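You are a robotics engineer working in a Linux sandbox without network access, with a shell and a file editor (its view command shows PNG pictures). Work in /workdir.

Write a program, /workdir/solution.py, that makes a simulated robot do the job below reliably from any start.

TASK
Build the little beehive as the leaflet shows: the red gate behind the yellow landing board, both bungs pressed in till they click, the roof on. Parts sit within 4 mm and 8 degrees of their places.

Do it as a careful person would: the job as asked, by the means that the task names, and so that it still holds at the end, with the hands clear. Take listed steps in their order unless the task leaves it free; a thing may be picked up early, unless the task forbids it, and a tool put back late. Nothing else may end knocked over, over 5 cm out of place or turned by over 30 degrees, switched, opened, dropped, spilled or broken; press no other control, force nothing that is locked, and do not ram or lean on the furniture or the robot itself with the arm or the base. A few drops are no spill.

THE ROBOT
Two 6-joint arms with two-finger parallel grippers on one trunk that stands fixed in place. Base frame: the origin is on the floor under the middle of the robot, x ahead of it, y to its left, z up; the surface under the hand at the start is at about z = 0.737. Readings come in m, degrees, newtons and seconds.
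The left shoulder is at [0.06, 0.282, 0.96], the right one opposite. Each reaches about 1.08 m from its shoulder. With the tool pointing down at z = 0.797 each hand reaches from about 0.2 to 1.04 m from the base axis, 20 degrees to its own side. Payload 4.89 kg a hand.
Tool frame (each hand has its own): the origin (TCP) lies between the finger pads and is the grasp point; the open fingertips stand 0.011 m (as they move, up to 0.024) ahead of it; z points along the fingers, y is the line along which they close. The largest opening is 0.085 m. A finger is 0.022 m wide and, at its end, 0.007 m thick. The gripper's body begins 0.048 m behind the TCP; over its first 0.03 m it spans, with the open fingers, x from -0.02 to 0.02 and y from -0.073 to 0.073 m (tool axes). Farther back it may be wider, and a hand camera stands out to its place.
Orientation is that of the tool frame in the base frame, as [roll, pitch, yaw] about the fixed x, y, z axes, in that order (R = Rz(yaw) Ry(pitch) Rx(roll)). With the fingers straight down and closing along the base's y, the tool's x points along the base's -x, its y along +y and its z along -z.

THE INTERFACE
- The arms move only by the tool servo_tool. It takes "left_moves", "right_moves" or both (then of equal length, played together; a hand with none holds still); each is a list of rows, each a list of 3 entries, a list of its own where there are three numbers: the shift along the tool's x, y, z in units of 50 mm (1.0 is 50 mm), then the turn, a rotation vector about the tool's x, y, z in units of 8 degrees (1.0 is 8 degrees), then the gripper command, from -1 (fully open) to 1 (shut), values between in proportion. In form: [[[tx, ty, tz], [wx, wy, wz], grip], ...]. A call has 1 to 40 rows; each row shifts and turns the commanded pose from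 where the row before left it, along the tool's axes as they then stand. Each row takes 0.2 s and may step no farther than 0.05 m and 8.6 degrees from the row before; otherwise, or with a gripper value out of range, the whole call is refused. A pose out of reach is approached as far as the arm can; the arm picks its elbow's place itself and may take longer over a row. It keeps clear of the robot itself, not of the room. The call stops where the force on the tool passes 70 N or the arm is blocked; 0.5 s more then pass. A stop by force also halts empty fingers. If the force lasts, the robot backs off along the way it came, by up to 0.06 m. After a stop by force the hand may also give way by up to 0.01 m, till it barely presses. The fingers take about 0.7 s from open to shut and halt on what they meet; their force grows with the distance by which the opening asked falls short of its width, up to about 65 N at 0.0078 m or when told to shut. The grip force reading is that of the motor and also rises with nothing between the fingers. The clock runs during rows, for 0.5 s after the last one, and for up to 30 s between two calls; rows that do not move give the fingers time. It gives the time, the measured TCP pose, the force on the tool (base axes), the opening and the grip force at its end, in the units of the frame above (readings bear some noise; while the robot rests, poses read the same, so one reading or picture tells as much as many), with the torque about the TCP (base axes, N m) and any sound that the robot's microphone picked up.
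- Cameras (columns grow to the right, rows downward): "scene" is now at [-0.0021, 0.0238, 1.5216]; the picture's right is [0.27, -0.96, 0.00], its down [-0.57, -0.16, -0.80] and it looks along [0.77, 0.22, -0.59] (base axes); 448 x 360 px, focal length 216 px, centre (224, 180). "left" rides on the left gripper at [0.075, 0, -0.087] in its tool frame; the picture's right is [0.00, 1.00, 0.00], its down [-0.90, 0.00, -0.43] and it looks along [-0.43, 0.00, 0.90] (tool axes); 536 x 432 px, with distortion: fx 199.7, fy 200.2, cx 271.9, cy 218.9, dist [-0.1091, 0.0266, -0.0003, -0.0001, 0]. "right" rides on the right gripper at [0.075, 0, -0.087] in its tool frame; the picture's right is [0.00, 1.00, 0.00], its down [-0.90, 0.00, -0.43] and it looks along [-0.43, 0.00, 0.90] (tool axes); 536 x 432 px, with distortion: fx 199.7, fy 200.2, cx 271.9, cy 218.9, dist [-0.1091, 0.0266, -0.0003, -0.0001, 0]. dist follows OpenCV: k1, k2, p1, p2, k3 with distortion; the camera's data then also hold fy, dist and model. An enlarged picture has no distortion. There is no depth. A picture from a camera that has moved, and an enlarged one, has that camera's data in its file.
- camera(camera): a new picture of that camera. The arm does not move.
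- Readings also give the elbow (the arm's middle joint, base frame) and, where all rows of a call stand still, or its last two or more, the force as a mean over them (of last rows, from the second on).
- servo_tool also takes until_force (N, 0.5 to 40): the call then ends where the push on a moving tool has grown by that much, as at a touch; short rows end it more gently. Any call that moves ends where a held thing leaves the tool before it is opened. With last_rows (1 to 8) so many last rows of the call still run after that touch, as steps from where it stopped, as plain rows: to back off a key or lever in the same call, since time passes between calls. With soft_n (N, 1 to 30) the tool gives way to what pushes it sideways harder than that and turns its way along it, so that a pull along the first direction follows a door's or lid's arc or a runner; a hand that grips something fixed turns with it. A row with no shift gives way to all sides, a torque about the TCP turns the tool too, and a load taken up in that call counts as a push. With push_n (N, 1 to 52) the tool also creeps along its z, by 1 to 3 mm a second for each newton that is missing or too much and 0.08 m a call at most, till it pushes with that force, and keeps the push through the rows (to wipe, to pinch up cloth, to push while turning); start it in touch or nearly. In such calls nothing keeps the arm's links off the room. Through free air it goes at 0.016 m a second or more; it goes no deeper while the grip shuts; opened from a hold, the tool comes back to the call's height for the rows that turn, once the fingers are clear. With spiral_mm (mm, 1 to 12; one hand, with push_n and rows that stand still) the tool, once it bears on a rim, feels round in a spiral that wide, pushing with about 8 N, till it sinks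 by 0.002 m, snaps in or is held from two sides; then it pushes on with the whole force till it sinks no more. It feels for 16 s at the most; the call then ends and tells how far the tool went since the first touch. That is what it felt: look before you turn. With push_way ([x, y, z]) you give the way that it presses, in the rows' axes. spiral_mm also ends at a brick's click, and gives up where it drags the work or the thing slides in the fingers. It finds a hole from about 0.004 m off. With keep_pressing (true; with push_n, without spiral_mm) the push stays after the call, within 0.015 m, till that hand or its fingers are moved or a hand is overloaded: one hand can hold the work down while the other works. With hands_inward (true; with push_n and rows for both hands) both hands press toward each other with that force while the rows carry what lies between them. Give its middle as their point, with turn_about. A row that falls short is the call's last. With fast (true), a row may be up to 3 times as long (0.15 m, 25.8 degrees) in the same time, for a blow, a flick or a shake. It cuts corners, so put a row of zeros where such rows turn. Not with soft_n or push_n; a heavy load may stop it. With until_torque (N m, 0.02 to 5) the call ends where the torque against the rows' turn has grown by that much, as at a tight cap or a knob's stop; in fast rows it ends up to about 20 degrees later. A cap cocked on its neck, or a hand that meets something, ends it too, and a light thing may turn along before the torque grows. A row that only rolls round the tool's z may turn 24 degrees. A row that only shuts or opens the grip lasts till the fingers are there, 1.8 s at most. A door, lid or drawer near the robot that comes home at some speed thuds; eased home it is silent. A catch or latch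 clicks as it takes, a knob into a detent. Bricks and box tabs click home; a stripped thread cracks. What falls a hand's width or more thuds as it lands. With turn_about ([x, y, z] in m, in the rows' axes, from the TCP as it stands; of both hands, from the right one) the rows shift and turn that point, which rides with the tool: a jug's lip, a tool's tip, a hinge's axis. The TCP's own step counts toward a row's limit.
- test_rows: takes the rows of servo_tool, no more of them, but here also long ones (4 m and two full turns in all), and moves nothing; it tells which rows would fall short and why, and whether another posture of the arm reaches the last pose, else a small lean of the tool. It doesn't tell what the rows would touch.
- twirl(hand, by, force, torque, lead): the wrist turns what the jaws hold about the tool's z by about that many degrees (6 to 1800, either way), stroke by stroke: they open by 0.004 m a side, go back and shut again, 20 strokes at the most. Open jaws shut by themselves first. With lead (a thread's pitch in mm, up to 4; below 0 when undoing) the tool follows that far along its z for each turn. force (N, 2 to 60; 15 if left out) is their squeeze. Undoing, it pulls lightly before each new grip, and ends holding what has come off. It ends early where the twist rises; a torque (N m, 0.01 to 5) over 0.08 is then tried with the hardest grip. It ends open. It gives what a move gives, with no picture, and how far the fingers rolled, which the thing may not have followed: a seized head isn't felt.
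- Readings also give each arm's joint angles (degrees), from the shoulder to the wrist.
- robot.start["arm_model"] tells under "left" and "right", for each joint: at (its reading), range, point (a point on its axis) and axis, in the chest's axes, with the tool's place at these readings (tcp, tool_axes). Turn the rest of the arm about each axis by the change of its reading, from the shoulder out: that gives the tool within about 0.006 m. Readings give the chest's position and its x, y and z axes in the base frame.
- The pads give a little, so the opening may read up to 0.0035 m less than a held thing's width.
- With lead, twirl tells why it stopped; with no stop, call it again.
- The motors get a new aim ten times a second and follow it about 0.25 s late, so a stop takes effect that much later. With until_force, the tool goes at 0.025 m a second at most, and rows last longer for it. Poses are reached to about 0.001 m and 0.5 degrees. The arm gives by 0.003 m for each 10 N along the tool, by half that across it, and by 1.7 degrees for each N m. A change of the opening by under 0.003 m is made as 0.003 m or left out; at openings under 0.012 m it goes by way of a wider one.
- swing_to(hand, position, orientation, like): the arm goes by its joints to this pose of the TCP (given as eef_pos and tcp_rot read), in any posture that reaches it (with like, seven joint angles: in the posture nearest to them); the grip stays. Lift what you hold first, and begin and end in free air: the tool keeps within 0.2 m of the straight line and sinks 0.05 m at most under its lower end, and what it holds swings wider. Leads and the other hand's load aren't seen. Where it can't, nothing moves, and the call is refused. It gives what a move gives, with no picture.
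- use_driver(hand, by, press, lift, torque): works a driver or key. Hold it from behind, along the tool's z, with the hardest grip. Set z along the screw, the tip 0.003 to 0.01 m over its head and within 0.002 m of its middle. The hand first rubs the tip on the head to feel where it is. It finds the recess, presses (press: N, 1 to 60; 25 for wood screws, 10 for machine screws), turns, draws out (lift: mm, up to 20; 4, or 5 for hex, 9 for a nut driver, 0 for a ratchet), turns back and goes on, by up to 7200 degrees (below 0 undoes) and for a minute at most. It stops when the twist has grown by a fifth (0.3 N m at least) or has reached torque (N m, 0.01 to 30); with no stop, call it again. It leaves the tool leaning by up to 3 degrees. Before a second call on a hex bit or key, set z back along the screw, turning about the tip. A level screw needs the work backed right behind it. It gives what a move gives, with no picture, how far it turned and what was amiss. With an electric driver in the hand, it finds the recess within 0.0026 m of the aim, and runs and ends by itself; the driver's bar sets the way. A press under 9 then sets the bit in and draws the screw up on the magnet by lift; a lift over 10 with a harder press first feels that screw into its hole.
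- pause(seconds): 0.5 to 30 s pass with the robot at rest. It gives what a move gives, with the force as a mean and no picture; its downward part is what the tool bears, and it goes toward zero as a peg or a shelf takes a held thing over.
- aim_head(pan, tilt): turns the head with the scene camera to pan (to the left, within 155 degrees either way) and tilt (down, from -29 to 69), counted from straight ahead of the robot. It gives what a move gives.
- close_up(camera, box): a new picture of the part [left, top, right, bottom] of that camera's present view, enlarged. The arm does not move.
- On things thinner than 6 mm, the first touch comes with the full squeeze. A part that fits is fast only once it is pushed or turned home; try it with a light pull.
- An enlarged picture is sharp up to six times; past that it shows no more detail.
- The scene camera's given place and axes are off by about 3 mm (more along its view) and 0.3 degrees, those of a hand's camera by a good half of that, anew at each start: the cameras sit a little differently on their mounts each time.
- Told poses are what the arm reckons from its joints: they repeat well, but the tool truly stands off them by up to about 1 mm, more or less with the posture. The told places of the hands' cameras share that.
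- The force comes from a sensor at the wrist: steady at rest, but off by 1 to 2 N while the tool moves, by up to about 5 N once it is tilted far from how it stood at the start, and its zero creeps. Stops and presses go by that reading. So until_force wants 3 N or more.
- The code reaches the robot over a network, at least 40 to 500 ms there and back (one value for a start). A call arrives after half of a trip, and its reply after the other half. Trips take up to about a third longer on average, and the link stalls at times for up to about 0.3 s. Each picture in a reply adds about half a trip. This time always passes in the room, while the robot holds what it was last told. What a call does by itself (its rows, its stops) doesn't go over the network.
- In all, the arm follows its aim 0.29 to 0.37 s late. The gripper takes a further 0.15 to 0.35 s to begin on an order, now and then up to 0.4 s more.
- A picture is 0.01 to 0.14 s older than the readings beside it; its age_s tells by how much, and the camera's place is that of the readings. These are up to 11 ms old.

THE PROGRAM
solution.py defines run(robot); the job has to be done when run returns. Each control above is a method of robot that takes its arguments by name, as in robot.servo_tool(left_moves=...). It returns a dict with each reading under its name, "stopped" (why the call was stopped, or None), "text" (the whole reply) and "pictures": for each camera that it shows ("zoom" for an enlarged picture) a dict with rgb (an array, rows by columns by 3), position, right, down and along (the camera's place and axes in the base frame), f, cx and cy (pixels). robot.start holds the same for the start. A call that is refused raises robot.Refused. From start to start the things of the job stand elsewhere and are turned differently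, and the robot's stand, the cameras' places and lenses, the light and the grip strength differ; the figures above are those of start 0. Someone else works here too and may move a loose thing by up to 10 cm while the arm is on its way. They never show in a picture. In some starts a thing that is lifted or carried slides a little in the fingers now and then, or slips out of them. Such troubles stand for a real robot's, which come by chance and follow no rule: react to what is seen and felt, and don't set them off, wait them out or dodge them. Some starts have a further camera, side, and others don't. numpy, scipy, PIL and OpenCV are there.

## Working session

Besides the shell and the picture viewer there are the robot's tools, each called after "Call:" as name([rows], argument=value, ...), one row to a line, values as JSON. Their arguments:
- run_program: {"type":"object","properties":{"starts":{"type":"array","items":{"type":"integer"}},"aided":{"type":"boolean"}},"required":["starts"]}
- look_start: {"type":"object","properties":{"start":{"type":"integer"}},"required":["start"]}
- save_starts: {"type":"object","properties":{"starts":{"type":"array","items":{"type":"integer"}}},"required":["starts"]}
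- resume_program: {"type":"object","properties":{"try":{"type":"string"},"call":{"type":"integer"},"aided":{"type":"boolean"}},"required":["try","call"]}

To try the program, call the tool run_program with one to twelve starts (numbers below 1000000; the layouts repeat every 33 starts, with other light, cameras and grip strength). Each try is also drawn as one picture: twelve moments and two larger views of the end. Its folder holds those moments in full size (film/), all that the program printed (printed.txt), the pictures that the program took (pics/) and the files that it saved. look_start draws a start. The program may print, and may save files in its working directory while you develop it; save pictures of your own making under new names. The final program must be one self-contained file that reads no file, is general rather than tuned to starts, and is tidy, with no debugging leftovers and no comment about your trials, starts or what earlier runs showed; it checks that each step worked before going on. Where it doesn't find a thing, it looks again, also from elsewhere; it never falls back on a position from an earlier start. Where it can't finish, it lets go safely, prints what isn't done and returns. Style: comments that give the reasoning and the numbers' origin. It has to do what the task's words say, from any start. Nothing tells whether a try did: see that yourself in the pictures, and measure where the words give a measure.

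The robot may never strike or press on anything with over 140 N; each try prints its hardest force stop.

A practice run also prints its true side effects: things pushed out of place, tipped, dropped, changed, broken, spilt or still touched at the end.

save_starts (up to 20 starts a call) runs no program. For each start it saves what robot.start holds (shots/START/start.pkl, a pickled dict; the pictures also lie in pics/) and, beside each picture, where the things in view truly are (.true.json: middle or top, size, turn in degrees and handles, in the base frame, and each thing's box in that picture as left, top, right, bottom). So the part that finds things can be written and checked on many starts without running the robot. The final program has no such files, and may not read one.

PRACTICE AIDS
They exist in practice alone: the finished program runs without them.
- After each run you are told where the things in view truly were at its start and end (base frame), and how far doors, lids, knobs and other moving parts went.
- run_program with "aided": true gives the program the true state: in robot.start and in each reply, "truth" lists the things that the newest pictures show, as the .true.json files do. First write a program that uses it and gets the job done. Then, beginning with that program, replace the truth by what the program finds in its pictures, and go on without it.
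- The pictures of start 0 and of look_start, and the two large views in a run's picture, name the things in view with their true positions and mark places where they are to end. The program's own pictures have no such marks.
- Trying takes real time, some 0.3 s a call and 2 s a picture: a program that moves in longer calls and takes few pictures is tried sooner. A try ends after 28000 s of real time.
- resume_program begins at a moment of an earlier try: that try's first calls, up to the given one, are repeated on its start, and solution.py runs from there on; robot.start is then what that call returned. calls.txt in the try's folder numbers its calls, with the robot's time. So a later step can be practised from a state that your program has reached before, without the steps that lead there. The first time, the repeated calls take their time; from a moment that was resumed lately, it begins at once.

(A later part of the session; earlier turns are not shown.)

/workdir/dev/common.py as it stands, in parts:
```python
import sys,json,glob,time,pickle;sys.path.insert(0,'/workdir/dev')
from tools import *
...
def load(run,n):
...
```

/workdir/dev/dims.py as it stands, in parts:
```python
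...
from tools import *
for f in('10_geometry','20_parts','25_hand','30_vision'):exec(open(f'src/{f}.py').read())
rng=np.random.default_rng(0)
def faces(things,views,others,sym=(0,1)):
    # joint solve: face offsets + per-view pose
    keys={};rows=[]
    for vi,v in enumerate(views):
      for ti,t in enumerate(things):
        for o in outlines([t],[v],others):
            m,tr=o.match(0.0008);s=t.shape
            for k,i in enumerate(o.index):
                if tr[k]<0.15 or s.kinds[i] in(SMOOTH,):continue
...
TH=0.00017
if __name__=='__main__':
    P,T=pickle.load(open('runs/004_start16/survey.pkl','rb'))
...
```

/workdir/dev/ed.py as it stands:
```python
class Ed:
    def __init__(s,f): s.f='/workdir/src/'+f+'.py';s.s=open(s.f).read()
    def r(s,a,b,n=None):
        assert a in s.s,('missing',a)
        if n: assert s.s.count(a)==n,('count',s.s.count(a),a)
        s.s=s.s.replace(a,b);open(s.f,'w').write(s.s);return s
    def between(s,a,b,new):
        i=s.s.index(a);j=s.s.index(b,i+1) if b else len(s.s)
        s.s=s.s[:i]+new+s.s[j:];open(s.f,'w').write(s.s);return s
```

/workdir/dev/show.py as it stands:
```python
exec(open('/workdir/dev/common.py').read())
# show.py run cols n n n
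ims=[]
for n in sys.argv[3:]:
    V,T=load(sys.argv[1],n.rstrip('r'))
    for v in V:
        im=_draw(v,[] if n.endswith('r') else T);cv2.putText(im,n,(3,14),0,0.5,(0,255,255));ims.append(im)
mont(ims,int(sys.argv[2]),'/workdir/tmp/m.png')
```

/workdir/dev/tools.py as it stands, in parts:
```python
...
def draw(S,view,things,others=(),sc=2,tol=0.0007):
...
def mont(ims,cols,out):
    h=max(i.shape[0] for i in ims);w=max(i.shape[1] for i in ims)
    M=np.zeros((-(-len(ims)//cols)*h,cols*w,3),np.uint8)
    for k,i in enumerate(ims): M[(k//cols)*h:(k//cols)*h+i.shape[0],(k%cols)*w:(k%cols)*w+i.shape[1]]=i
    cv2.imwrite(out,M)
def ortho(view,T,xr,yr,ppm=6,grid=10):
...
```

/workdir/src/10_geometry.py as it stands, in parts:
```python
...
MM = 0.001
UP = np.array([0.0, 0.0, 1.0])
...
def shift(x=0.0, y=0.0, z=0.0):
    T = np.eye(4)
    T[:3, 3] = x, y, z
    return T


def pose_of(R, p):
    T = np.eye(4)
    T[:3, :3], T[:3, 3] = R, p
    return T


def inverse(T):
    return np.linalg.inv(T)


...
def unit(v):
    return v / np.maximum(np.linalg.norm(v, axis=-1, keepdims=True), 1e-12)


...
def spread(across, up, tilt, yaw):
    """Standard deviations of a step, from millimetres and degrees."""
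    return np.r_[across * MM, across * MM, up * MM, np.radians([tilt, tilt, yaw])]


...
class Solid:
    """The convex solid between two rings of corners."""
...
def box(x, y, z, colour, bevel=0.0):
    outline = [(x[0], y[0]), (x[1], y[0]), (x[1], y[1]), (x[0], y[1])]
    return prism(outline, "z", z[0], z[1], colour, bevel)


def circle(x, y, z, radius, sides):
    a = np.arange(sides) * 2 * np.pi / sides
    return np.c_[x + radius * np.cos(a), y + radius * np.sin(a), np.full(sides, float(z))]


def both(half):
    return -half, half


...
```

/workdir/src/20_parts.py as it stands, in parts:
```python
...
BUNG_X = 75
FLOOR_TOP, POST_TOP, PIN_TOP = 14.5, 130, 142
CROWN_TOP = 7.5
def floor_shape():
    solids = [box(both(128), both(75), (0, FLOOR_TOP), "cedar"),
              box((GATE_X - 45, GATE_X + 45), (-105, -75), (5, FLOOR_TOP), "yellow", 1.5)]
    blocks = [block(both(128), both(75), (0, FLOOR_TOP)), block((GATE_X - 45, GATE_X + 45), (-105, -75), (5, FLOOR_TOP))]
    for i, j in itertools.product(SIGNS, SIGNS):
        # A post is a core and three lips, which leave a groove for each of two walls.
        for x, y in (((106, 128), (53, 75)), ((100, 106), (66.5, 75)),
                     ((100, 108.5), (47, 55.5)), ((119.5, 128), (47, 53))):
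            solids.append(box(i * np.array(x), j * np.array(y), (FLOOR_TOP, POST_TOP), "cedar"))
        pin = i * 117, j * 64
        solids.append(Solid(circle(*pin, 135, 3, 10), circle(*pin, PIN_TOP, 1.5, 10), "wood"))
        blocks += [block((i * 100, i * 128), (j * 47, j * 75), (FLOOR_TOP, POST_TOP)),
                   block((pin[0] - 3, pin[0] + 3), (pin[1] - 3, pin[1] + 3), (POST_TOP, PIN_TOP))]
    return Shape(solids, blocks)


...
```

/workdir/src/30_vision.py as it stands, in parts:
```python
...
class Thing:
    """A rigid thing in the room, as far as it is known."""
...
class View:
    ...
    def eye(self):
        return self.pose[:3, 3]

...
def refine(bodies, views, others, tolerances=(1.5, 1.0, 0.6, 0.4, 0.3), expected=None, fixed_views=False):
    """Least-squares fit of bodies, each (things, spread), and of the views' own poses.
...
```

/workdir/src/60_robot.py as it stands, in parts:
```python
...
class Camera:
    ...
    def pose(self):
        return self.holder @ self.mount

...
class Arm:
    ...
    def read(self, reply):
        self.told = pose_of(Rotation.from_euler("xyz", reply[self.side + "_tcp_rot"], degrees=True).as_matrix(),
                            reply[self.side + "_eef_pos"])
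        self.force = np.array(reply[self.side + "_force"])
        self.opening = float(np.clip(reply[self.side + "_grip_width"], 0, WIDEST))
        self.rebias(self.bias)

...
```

```bash
cd /workdir && d=runs/009_start16; sed -n '/snap 11 /,/lowered/p' $d/log.txt | cut -c1-250; sed -n '/===== 3/,$p' $d/log.txt | grep -v lock | cut -c1-270; python3 dev/show.py 009_start16 4 7 15 22 23
```

```text
[112|17] snap 11 study end wall [0.87 0.88] sd (0.1 0.2 0.4 | 0.13 0.07 0.11) dhold (0.1 -0.0 -0.2 | -0.04 -0.03 -0.04) dbase (0.3 -0.1 0.2 | -0.03 0.01 -0.05) view (-0.3 0.3 -0.9 | -0.06 -0.05 -0.16)
[114|17]   mv r 2  [717.2 -17.7 983.1] (0.2 -0.5 -0.2 | 0.14 -0.33 0.13) F [ 0.  -0.5 -0.5] w 10.0  right joints allow a turn about the tool's z of: [150.0, -190.0]
[115|17]   mv r 2  [715.9 -17.  983.2] (-1.1 0.2 -0.1 | 0.03 0.17 -0.37) F [ 0.6  0.1 -0.8] w 10.0  right joints allow a turn about the tool's z of: [150.0, -190.0]
[117|17]   mv r 2  [717.5 -17.2 982.9] (0.5 0.0 -0.4 | -0.47 0.16 0.13) F [-0.1 -0.9  0. ] w 10.0  right joints allow a turn about the tool's z of: [150.0, -190.0]
[118|17]   mv r 2  [717.4 -17.3 983.9] (0.4 -0.1 0.6 | 0.14 -0.23 0.03) F [ 0.3 -0.7 -0.3] w 10.0  right joints allow a turn about the tool's z of: [150.0, -190.0]
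[118|17] off at entry (-0.1 0.7 0.6 | 0.23 0.14 0.03)
[125|17]   mv r 31 {'until_force': 5} [716.7 -17.3 864.6] (-0.3 -0.1 -0.2 | 0.04 -0.13 0.13) F [ 0.  -0.4  0.4] w 10.0  right joints allow a turn about the tool's z of: [150.0, -190.0]
[125|17] lowered to 0.8 drop 1.0
[176|20] ===== 3 numbered long wall
[176|20] route numbered long wall 0.26 [('left', 'tcp -47 0 114 z 0.3 -0.0 -1.0 x -1 0 -0')]
[180|20]   mv l 13  [ 542.2 -130.1  905.4] (-0.3 -0.0 1.7 | -0.02 0.00 0.19) F [-0.4  0.  -0.1] w 34.0  left joints allow a turn about the tool's z of: [110.0, -230.0]
[180|20] snap 17 study numbered long wall [0.85 0.91] sd (0.1 0.1 0.1 | 0.09 0.06 0.04) dpart (-0.2 0.2 0.2 | -0.02 0.01 -0.05) dbase (-0.1 0.2 -0.0 | 0.00 0.02 -0.03) view (0.1 -0.1 -0.9 | -0.19 0.08 -0.03)
[183|20]   mv l 3 {'until_force': 6} [ 542.2 -134.5  886.6] (0.3 -0.0 0.1 | -0.12 0.10 -0.41) F [ 0.  -0.2  0.2] w 34.0  left joints allow a turn about the tool's z of: [110.0, -230.0]
[185|20]   mv l 4 {'until_force': 5} [ 540.8 -143.1  855.3] (-0.1 -0.4 -0.3 | -0.12 0.10 0.09) F [-0.2 -0.3  0.1] w 34.0  left joints allow a turn about the tool's z of: [110.0, -230.0]
[187|20]   mv l 3  [ 540.8 -143.   855.4]  F [-0.4  0.   0.3] w 10.0  left joints allow a turn about the tool's z of: [110.0, -230.0]
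[189|20]   mv l 4 {'until_force': 12} [ 540.4 -143.2  886.7] (-0.4 -0.2 0.3 | 0.10 -0.01 -0.00) F [-0.2 -0.4 -1.4] w 10.0  left joints allow a turn about the tool's z of: [110.0, -230.0]
[193|20]   mv l 15  [ 662.2  144.4 1010.3] (-0.1 1.1 -0.0 | -0.26 -0.12 0.20) F [ 0.1 -0.5 -1.4] w 10.0  left joints allow a turn about the tool's z of: [90.0, -250.0]
[193|21] snap 18 study numbered long wall [0.92 0.89] sd (0.1 0.1 0.1 | 0.07 0.04 0.04) dhold (0.3 -0.1 -0.4 | -0.11 0.13 0.10) dbase (-0.1 0.0 0.1 | -0.00 -0.02 -0.06) view (-0.4 0.1 -0.9 | -0.09 0.07 -0.02)
[196|21]   mv l 4 {'until_force': 5} [662.1 142.6 985. ] (-0.2 -0.4 -0.1 | -0.03 -0.15 0.16) F [ 0.  -0.6 -0.9] w 10.0  left joints allow a turn about the tool's z of: [90.0, -250.0]
[196|21] snap 19 study numbered long wall [0.9  0.89] sd (0.1 0.1 0.1 | 0.07 0.05 0.04) dhold (0.1 0.0 -0.0 | -0.01 -0.03 -0.05) dbase (0.0 0.2 0.1 | -0.01 -0.01 -0.01) view (-0.4 -0.0 -1.1 | -0.04 0.02 -0.00)
[199|21]   mv l 2  [662.3 143.1 983.9] (-0.1 0.1 -0.3 | 0.08 0.30 -0.29) F [-0.3 -0.2 -1.3] w 10.0  left joints allow a turn about the tool's z of: [90.0, -250.0]
[200|21]   mv l 2  [662.1 142.9 984.1] (-0.3 -0.1 -0.1 | 0.19 -0.18 0.24) F [-0.3 -0.1 -1.1] w 10.0  left joints allow a turn about the tool's z of: [90.0, -250.0]
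[201|21]   mv l 2  [662.9 143.1 984.6] (0.5 0.1 0.4 | -0.11 0.11 -0.24) F [-0.2 -0.5 -1.6] w 10.0  left joints allow a turn about the tool's z of: [90.0, -250.0]
[202|21]   mv l 2  [662.9 143.  984.1] (0.5 -0.0 -0.1 | -0.11 0.11 -0.24) F [ 0.  -0.7 -1.8] w 10.0  left joints allow a turn about the tool's z of: [90.0, -250.0]
[202|21] off at entry (0.3 -0.0 -0.0 | -0.11 -0.11 -0.24)
[209|21]   mv l 31 {'until_force': 5} [662.  143.8 865.6] (-0.4 0.8 -0.1 | -0.01 0.11 0.26) F [ 0.2 -0.8 -1.5] w 10.0  left joints allow a turn about the tool's z of: [90.0, -250.0]
[209|21] lowered to 0.9 drop 1.0
[211|21]   mv l 3  [662.  143.9 865.7]  F [ 0.2 -0.6 -0.4] w 13.3  left joints allow a turn about the tool's z of: [90.0, -250.0]
[213|21]   mv l 7  [661.9 143.7 910.9] (-0.1 -0.2 0.2 | 0.00 -0.00 -0.00) F [ 0.1 -0.2 -0.4] w 13.3  left joints allow a turn about the tool's z of: [90.0, -250.0]
[213|22] snap 20 study numbered long wall [0.92 0.9 ] sd (0.1 0.1 0.1 | 0.07 0.05 0.03) dpart (-0.5 0.8 0.7 | 0.14 0.00 0.21) dbase (-0.2 -0.1 0.1 | -0.00 -0.01 0.08) view (-0.3 -0.0 -0.8 | -0.07 0.14 0.00)
[213|22] seated (-1.0 -0.3 0.7 | -0.01 0.15 0.13)
[213|22] ===== 4 gate
[213|22] route gate 1.24 [('left', 'tcp 0 -15 93 z 0.0 -0.0 -1.0 x 0 -1 0')]
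[218|22]   mv l 17  [551.2  59.6 883.1] (-0.4 -0.8 -1.3 | 0.05 -0.05 0.09) F [-0.1  0.7 -0.3] w 36.3  left joints allow a turn about the tool's z of: [200.0, -140.0]
[218|22] snap 21 study gate [0.86 0.92] sd (0.2 0.6 0.5 | 0.55 0.16 0.29) dpart (0.9 0.2 -0.5 | 0.20 -0.95 -0.38) dbase (1.0 0.2 -0.1 | -0.00 -0.00 -0.35) view (-0.2 -0.1 -0.2 | 0.04 -0.08 0.12)
[221|22]   mv l 3 {'until_force': 6} [551.5  60.8 865.7] (0.3 0.4 -0.1 | 0.00 0.08 0.09) F [-0.6  0.  -0.1] w 36.3  left joints allow a turn about the tool's z of: [200.0, -140.0]
[223|22]   mv l 4 {'until_force': 5} [552.1  60.8 833.9] (0.4 0.3 0.1 | 0.00 0.08 0.09) F [0.4 0.1 0.1] w 36.3  left joints allow a turn about the tool's z of: [200.0, -140.0]
[225|22]   mv l 3  [552.   60.8 833.8]  F [-0.1 -0.8  0.2] w 11.8  left joints allow a turn about the tool's z of: [200.0, -140.0]
[228|22]   mv l 4 {'until_force': 12} [551.9  60.7 877.4] (-0.1 -0.1 0.3 | 0.00 0.00 0.00) F [-0.6 -0.5 -0.6] w 11.8  left joints allow a turn about the tool's z of: [200.0, -140.0]
[230|22]   mv l 9  [639.7 136.7 933.8] (0.4 0.1 -0.8 | 0.13 0.05 -0.12) F [-0.4  0.  -0.2] w 11.8  left joints allow a turn about the tool's z of: [190.0, -160.0]
[230|22] snap 22 study gate [0.91 0.95] sd (0.1 0.2 0.3 | 0.13 0.13 0.32) dhold (-2.9 0.5 -1.6 | 0.57 2.73 0.12) dbase (-0.1 -0.2 0.0 | 0.00 -0.01 -0.05) view (-0.3 0.1 -0.5 | -0.09 -0.08 0.08)
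[233|22]   mv l 4 {'until_force': 5} [636.2 135.3 907.8] (-0.2 -0.6 0.1 | -0.22 0.24 -0.27) F [-0.6 -0.5 -0.2] w 11.8  left joints allow a turn about the tool's z of: [190.0, -160.0]
[233|23] snap 23 study gate [0.9  0.92] sd (0.1 0.2 0.4 | 0.14 0.14 0.32) dhold (0.2 0.0 -0.3 | -0.07 -0.04 0.13) dbase (-0.1 -0.0 -0.0 | -0.00 -0.01 0.01) view (0.1 0.1 -0.4 | -0.03 0.04 0.11)
[236|23]   mv l 2  [636.7 135.4 906.8] (0.2 -0.5 0.4 | -0.04 -0.21 0.13) F [ 0.  -0.5 -0.2] w 11.8  left joints allow a turn about the tool's z of: [190.0, -150.0]
[237|23]   mv l 2  [636.5 136.6 906.7] (0.0 0.7 0.3 | -0.05 0.29 0.13) F [-0.3  0.1  0. ] w 11.8  left joints allow a turn about the tool's z of: [190.0, -160.0]
[238|23]   mv l 2  [636.5 135.3 905.9] (0.0 -0.6 -0.5 | -0.04 -0.21 0.13) F [ 0.   0.2 -0.3] w 11.8  left joints allow a turn about the tool's z of: [190.0, -160.0]
[239|23]   mv l 2  [636.4 136.4 906.9] (-0.1 0.5 0.5 | -0.04 -0.21 -0.37) F [-0.1 -0.4  0.1] w 11.8  left joints allow a turn about the tool's z of: [190.0, -160.0]
[239|23] off at entry (-0.4 0.2 0.5 | 0.21 -0.05 -0.37)
[243|23]   mv l 20 {'until_force': 5} [637.2 135.9 862.2] (0.9 -0.1 18.8 | 0.44 0.40 0.05) F [-1.  -0.2 -0.2] w 11.8 stopped in row 15 (left hand): the force on the tool changed by as much as was asked; the commanded pose now lies on the row's line, as far along as the 
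[243|23] lowered to 19.8 drop 1.0
[245|23]   mv l 7  [636.7 135.9 907.4] (-0.5 -0.0 -0.0 | 0.00 0.00 0.10) F [-0.4 -0.2 -0.5] w 11.8  left joints allow a turn about the tool's z of: [190.0, -160.0]
[245|23] snap 24 study gate [0.89 0.91] sd (0.1 0.2 0.4 | 0.14 0.14 0.34) dhold (-0.1 0.0 0.2 | -0.09 0.03 0.08) dbase (-0.5 0.3 0.1 | -0.01 -0.02 0.14) view (-0.1 0.3 -0.7 | -0.09 0.03 0.04)
[248|23]   mv l 2  [636.3 136.1 906.6] (0.4 -0.0 0.0 | 0.05 -0.17 0.04) F [-0.3 -0.1 -0.7] w 11.8  left joints allow a turn about the tool's z of: [190.0, -160.0]
[249|23]   mv l 2  [635.1 135.9 906.5] (-0.8 -0.2 -0.1 | 0.05 -0.17 0.04) F [-0.2 -0.4 -0.6] w 11.8  left joints allow a turn about the tool's z of: [190.0, -160.0]
[250|23]   mv l 2  [636.3 136.2 906.3] (0.4 0.1 -0.3 | -0.46 0.32 0.02) F [-0.2  0.  -0.2] w 11.8  left joints allow a turn about the tool's z of: [190.0, -160.0]
[251|23]   mv l 2  [636.2 136.  906.3] (0.3 -0.1 -0.3 | 0.05 -0.17 0.04) F [-0.5 -0.2 -0.4] w 11.8  left joints allow a turn about the tool's z of: [190.0, -160.0]
[251|23] off at entry (0.1 0.6 -0.2 | 0.17 0.05 0.04)
[255|23]   mv l 20 {'until_force': 5} [636.4 136.8 865.7] (0.5 0.7 22.1 | 0.05 0.03 -0.16) F [ 2.4 -0.7 -2. ] w 11.8 stopped in row 15 (left hand): the force on the tool changed by as much as was asked; the commanded pose now lies on the row's line, as far along as the 
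[255|23] lowered to 23.1 drop 1.0
[257|23]   mv l 7  [635.1 136.9 908.1] (-1.3 0.1 0.5 | -0.00 0.10 -0.00) F [-0.6  0.1 -0.6] w 11.8  left joints allow a turn about the tool's z of: [190.0, -160.0]
[257|24] snap 25 study gate [0.9  0.93] sd (0.1 0.2 0.4 | 0.14 0.14 0.32) dhold (0.1 -0.0 -0.2 | -0.01 -0.01 -0.10) dbase (-1.0 0.4 0.0 | 0.02 -0.02 0.09) view (-0.2 0.1 -0.6 | -0.00 -0.04 0.03)
[259|24]   mv l 2  [635.3 136.5 906.1] (0.6 0.1 -0.3 | 0.09 0.06 -0.22) F [-0.6 -0.2 -1. ] w 11.8  left joints allow a turn about the tool's z of: [190.0, -160.0]
[260|24]   mv l 2  [634.4 136.6 906.3] (-0.3 0.2 -0.1 | 0.09 0.06 0.28) F [-0.6 -0.3 -0.8] w 11.8  left joints allow a turn about the tool's z of: [190.0, -150.0]
[262|24]   mv l 2  [634.3 136.6 906.9] (-0.4 0.2 0.5 | 0.09 0.06 0.18) F [-0.5 -0.4 -0.8] w 11.8  left joints allow a turn about the tool's z of: [190.0, -160.0]
[263|24]   mv l 2  [635.6 136.  905.9] (0.9 -0.4 -0.5 | -0.40 -0.05 -0.25) F [-0.5 -0.5 -0.4] w 11.8  left joints allow a turn about the tool's z of: [190.0, -160.0]
[263|24] off at entry (1.1 1.0 -0.5 | 0.04 -0.40 -0.25)
[266|24]   mv l 20 {'until_force': 5} [634.4 136.7 874.6] (-0.5 0.3 31.2 | 0.11 -0.44 -0.22) F [ 0.8 -0.7 -1. ] w 11.8 stopped in row 13 (left hand): the force on the tool changed by as much as was asked; the commanded pose now lies on the row's line, as far along as th
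[266|24] lowered to 32.2 drop 1.0
[268|24]   mv l 6  [634.3 136.7 908.1] (-0.1 0.0 0.7 | -0.11 0.30 0.09) F [-0.1  0.  -0.5] w 11.8  left joints allow a turn about the tool's z of: [190.0, -160.0]
[268|24] snap 26 study gate [0.9  0.93] sd (0.1 0.2 0.4 | 0.13 0.14 0.33) dhold (-0.1 0.0 0.0 | -0.03 0.07 -0.03) dbase (-0.0 0.1 -0.1 | 0.01 0.01 0.11) view (-0.3 0.1 -0.5 | -0.03 -0.06 0.02)
[270|24]   mv l 2  [634.2 136.6 906.2] (-0.1 0.3 -0.2 | -0.02 -0.07 0.29) F [-0.1  0.  -0.3] w 11.8  left joints allow a turn about the tool's z of: [190.0, -150.0]
[272|24]   mv l 2  [634.  136.6 907. ] (-0.3 0.3 0.6 | 0.47 0.04 -0.28) F [ 0.  -0.2 -0.5] w 11.8  left joints allow a turn about the tool's z of: [190.0, -160.0]
[273|24]   mv l 2  [634.4 136.1 906.4] (0.1 -0.2 -0.0 | -0.12 -0.07 0.29) F [-0.1  0.2 -0.1] w 11.8  left joints allow a turn about the tool's z of: [190.0, -150.0]
[274|24]   mv l 2  [634.4 136.1 906.4] (0.1 -0.2 -0.0 | -0.12 -0.07 -0.21) F [ 0.1 -0.1 -0.4] w 11.8  left joints allow a turn about the tool's z of: [190.0, -160.0]
[274|24] off at entry (0.4 0.2 0.0 | 0.07 -0.13 -0.21)
[278|24]   mv l 20 {'until_force': 5} [634.8 136.9 862.1] (0.5 0.6 18.7 | -0.12 -0.07 -0.21) F [ 0.7  0.  -0.7] w 11.8 stopped in row 15 (left hand): the force on the tool changed by as much as was asked; the commanded pose now lies on the row's line, as far along as th
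[278|24] lowered to 19.7 drop 1.0
[280|24]   mv l 7  [634.  136.7 907.5] (-0.8 -0.2 0.1 | 0.10 0.00 0.10) F [-0.6 -0.1 -0.4] w 11.8  left joints allow a turn about the tool's z of: [190.0, -150.0]
```

View /workdir/tmp/m.png

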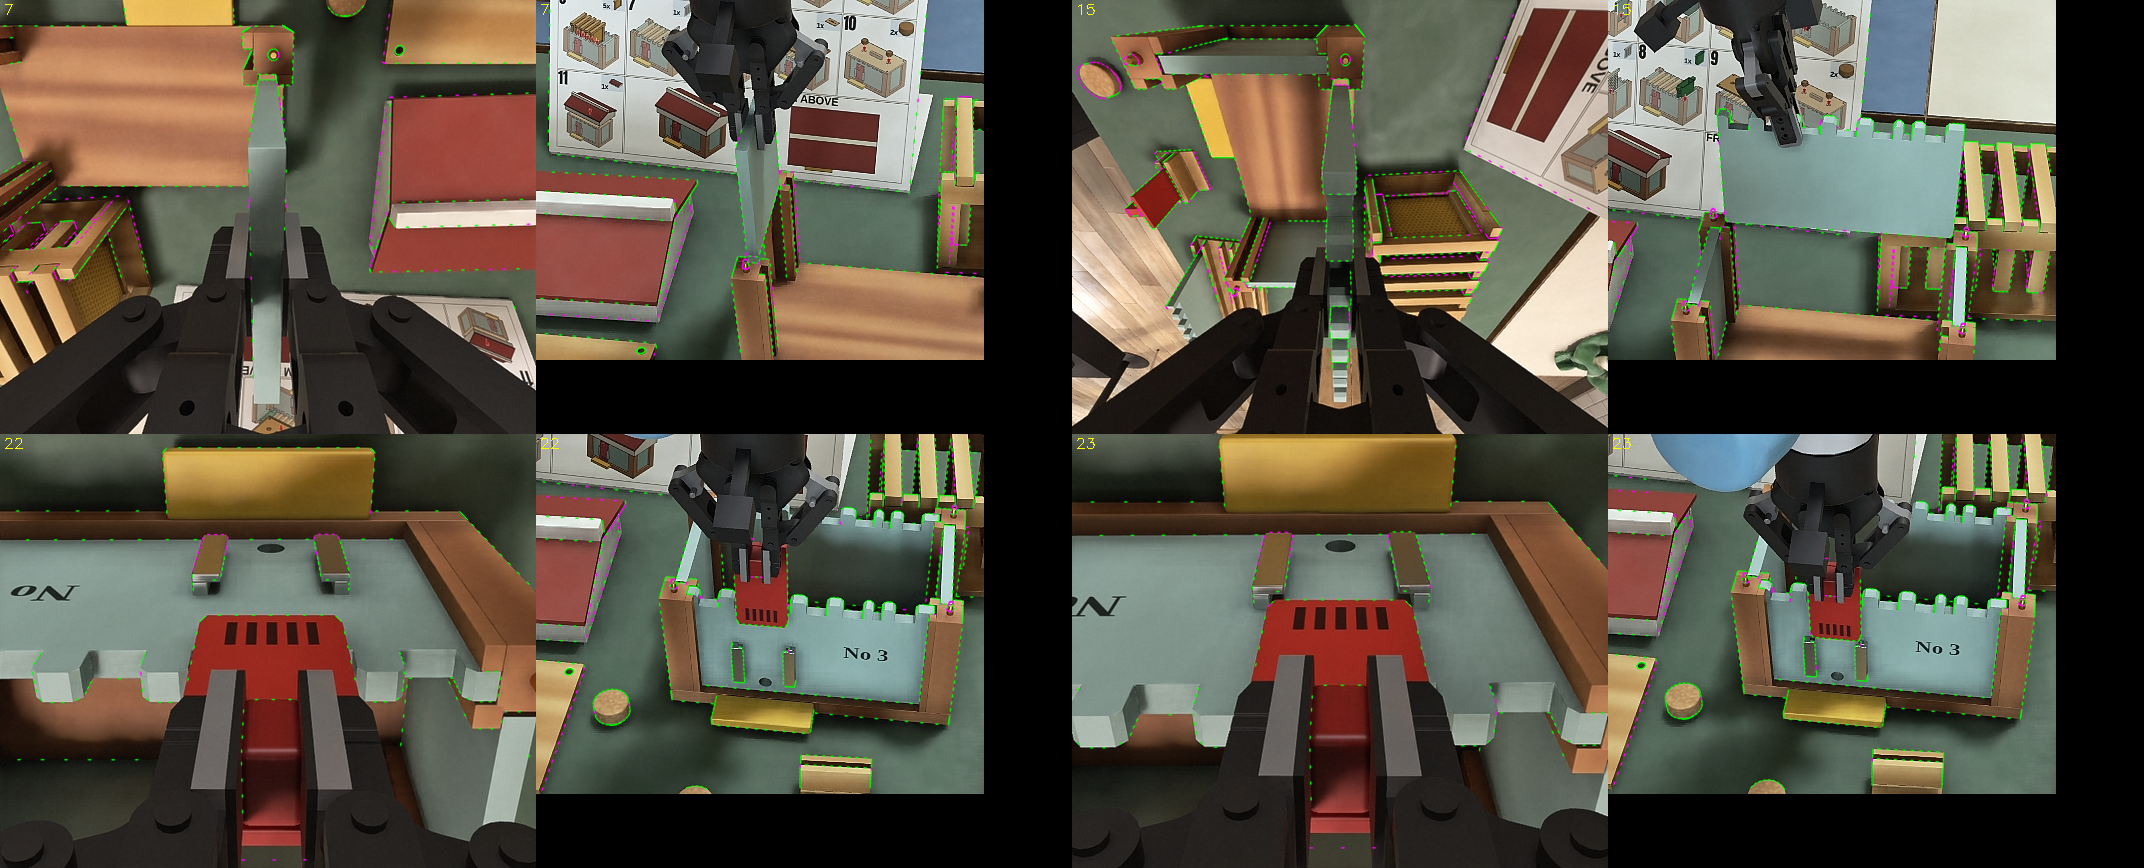

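```bash
cd /workdir && python3 - <<'E'
import sys;sys.path.insert(0,'/workdir/dev')
from ed import Ed
Ed('20_parts').r("FLOOR_TOP, POST_TOP, PIN_TOP = 14.5, 130, 142","FLOOR_TOP, POST_TOP, PIN_TOP = 18, 133, 142").r("(5, FLOOR_TOP)","(8, FLOOR_TOP)").r("circle(*pin, 135, 3, 10)","circle(*pin, 138, 3, 10)")
s=open('/workdir/dev/dims.py').read()
open('/workdir/dev/faces.py','w').write(s[s.index('def faces'):s.index("if __name__")])
E
cat > dev/t_dbg.py <<'E'
exec(open('/workdir/dev/common.py').read());exec(open('/workdir/dev/faces.py').read())
rng=np.random.default_rng(0)
VV=[];F=Thing('floor',floor_shape(),np.eye(4));ims=[]
for n in(6,7,8,10,11,12,14,15,16,18,19,20,22,23):
    V,T=load('009_start16',n);f=T[0];f.pose=f.pose@shift(z=-3.3*MM)
    for v in V:
        g=Thing('f',f.shape,f.pose);refine([([g],spread(2,2,.3,.3))],[v],T[1:],fixed_views=True)
        M=inverse(g.pose);v.pose=M@v.pose
        v.robot_parts=[Thing('o',o.shape,M@o.pose) for o in v.robot_parts+T[1:]];VV.append(v)
faces([F],VV,[],sym=(0,1))
for i,(x,y) in((1,(-117,-64)),(5,(-117,-64)),(7,(117,-64)),(11,(117,-64)),(25,(117,-64))):
    v=VV[i];d=unit((np.array([x,y,0])*MM-v.eye)*[1,1,0])
    ims.append(ortho(v,pose_of(np.c_[np.cross(d,UP),UP,-d],np.array([x,y,0])*MM),(-15,15),(120,155),ppm=10,grid=5))
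mont(ims,5,'/workdir/tmp/m.png')
E
python3 dev/t_dbg.py
```

```text
 floor: -z-0.0->3.72(10) -z138.0->137.67(137) 
```

View /workdir/tmp/m.png

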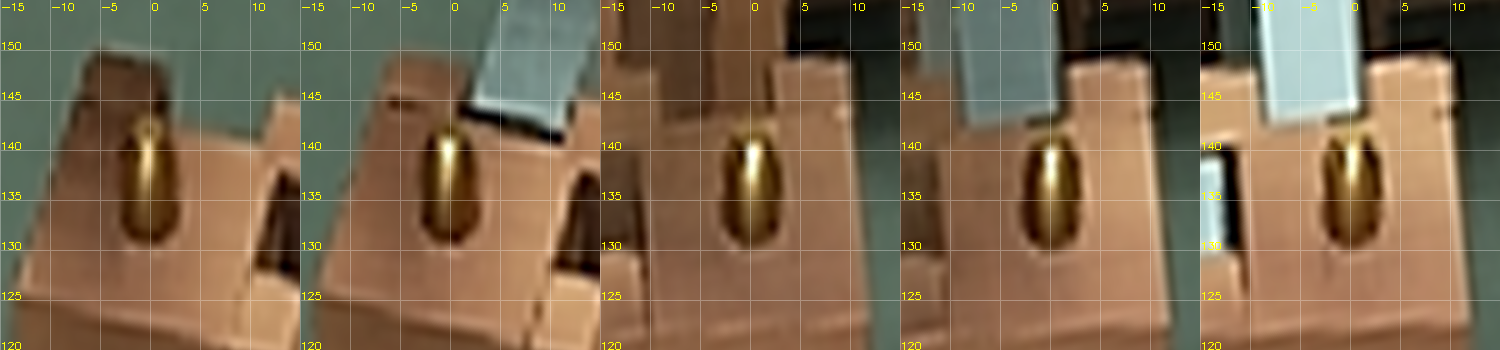

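```bash
cd /workdir && python3 - <<'E'
import sys;sys.path.insert(0,'/workdir/dev')
from ed import Ed
Ed('20_parts').r('box(both(128), both(75), (0, FLOOR_TOP), "cedar"),','box(both(128), both(75), (3.8, FLOOR_TOP), "cedar"), box(both(118), both(65), (0, 3.8), "cedar"),').r('Solid(circle(*pin, 138, 3, 10), circle(*pin, PIN_TOP, 1.5, 10), "wood")','Solid(circle(*pin, POST_TOP, 3.1, 8), circle(*pin, PIN_TOP, 2, 8), "wood")')
E
cat > dev/t_dbg.py <<'E'
exec(open('/workdir/dev/common.py').read());exec(open('/workdir/dev/faces.py').read())
ims=[]
for n in(21,23):
    V,T=load('009_start16',n);g=[t for t in T if t.name=='gate'][0]
    print(g.pose[:3,2])
    for v in V: ims.append(draw(globals(),v,[g],T,sc=1.5))
mont(ims,2,'/workdir/tmp/m.png')
E
python3 dev/t_dbg.py
```

```text
[-0.02 -0.    1.  ]
[0.01 0.   1.  ]
```

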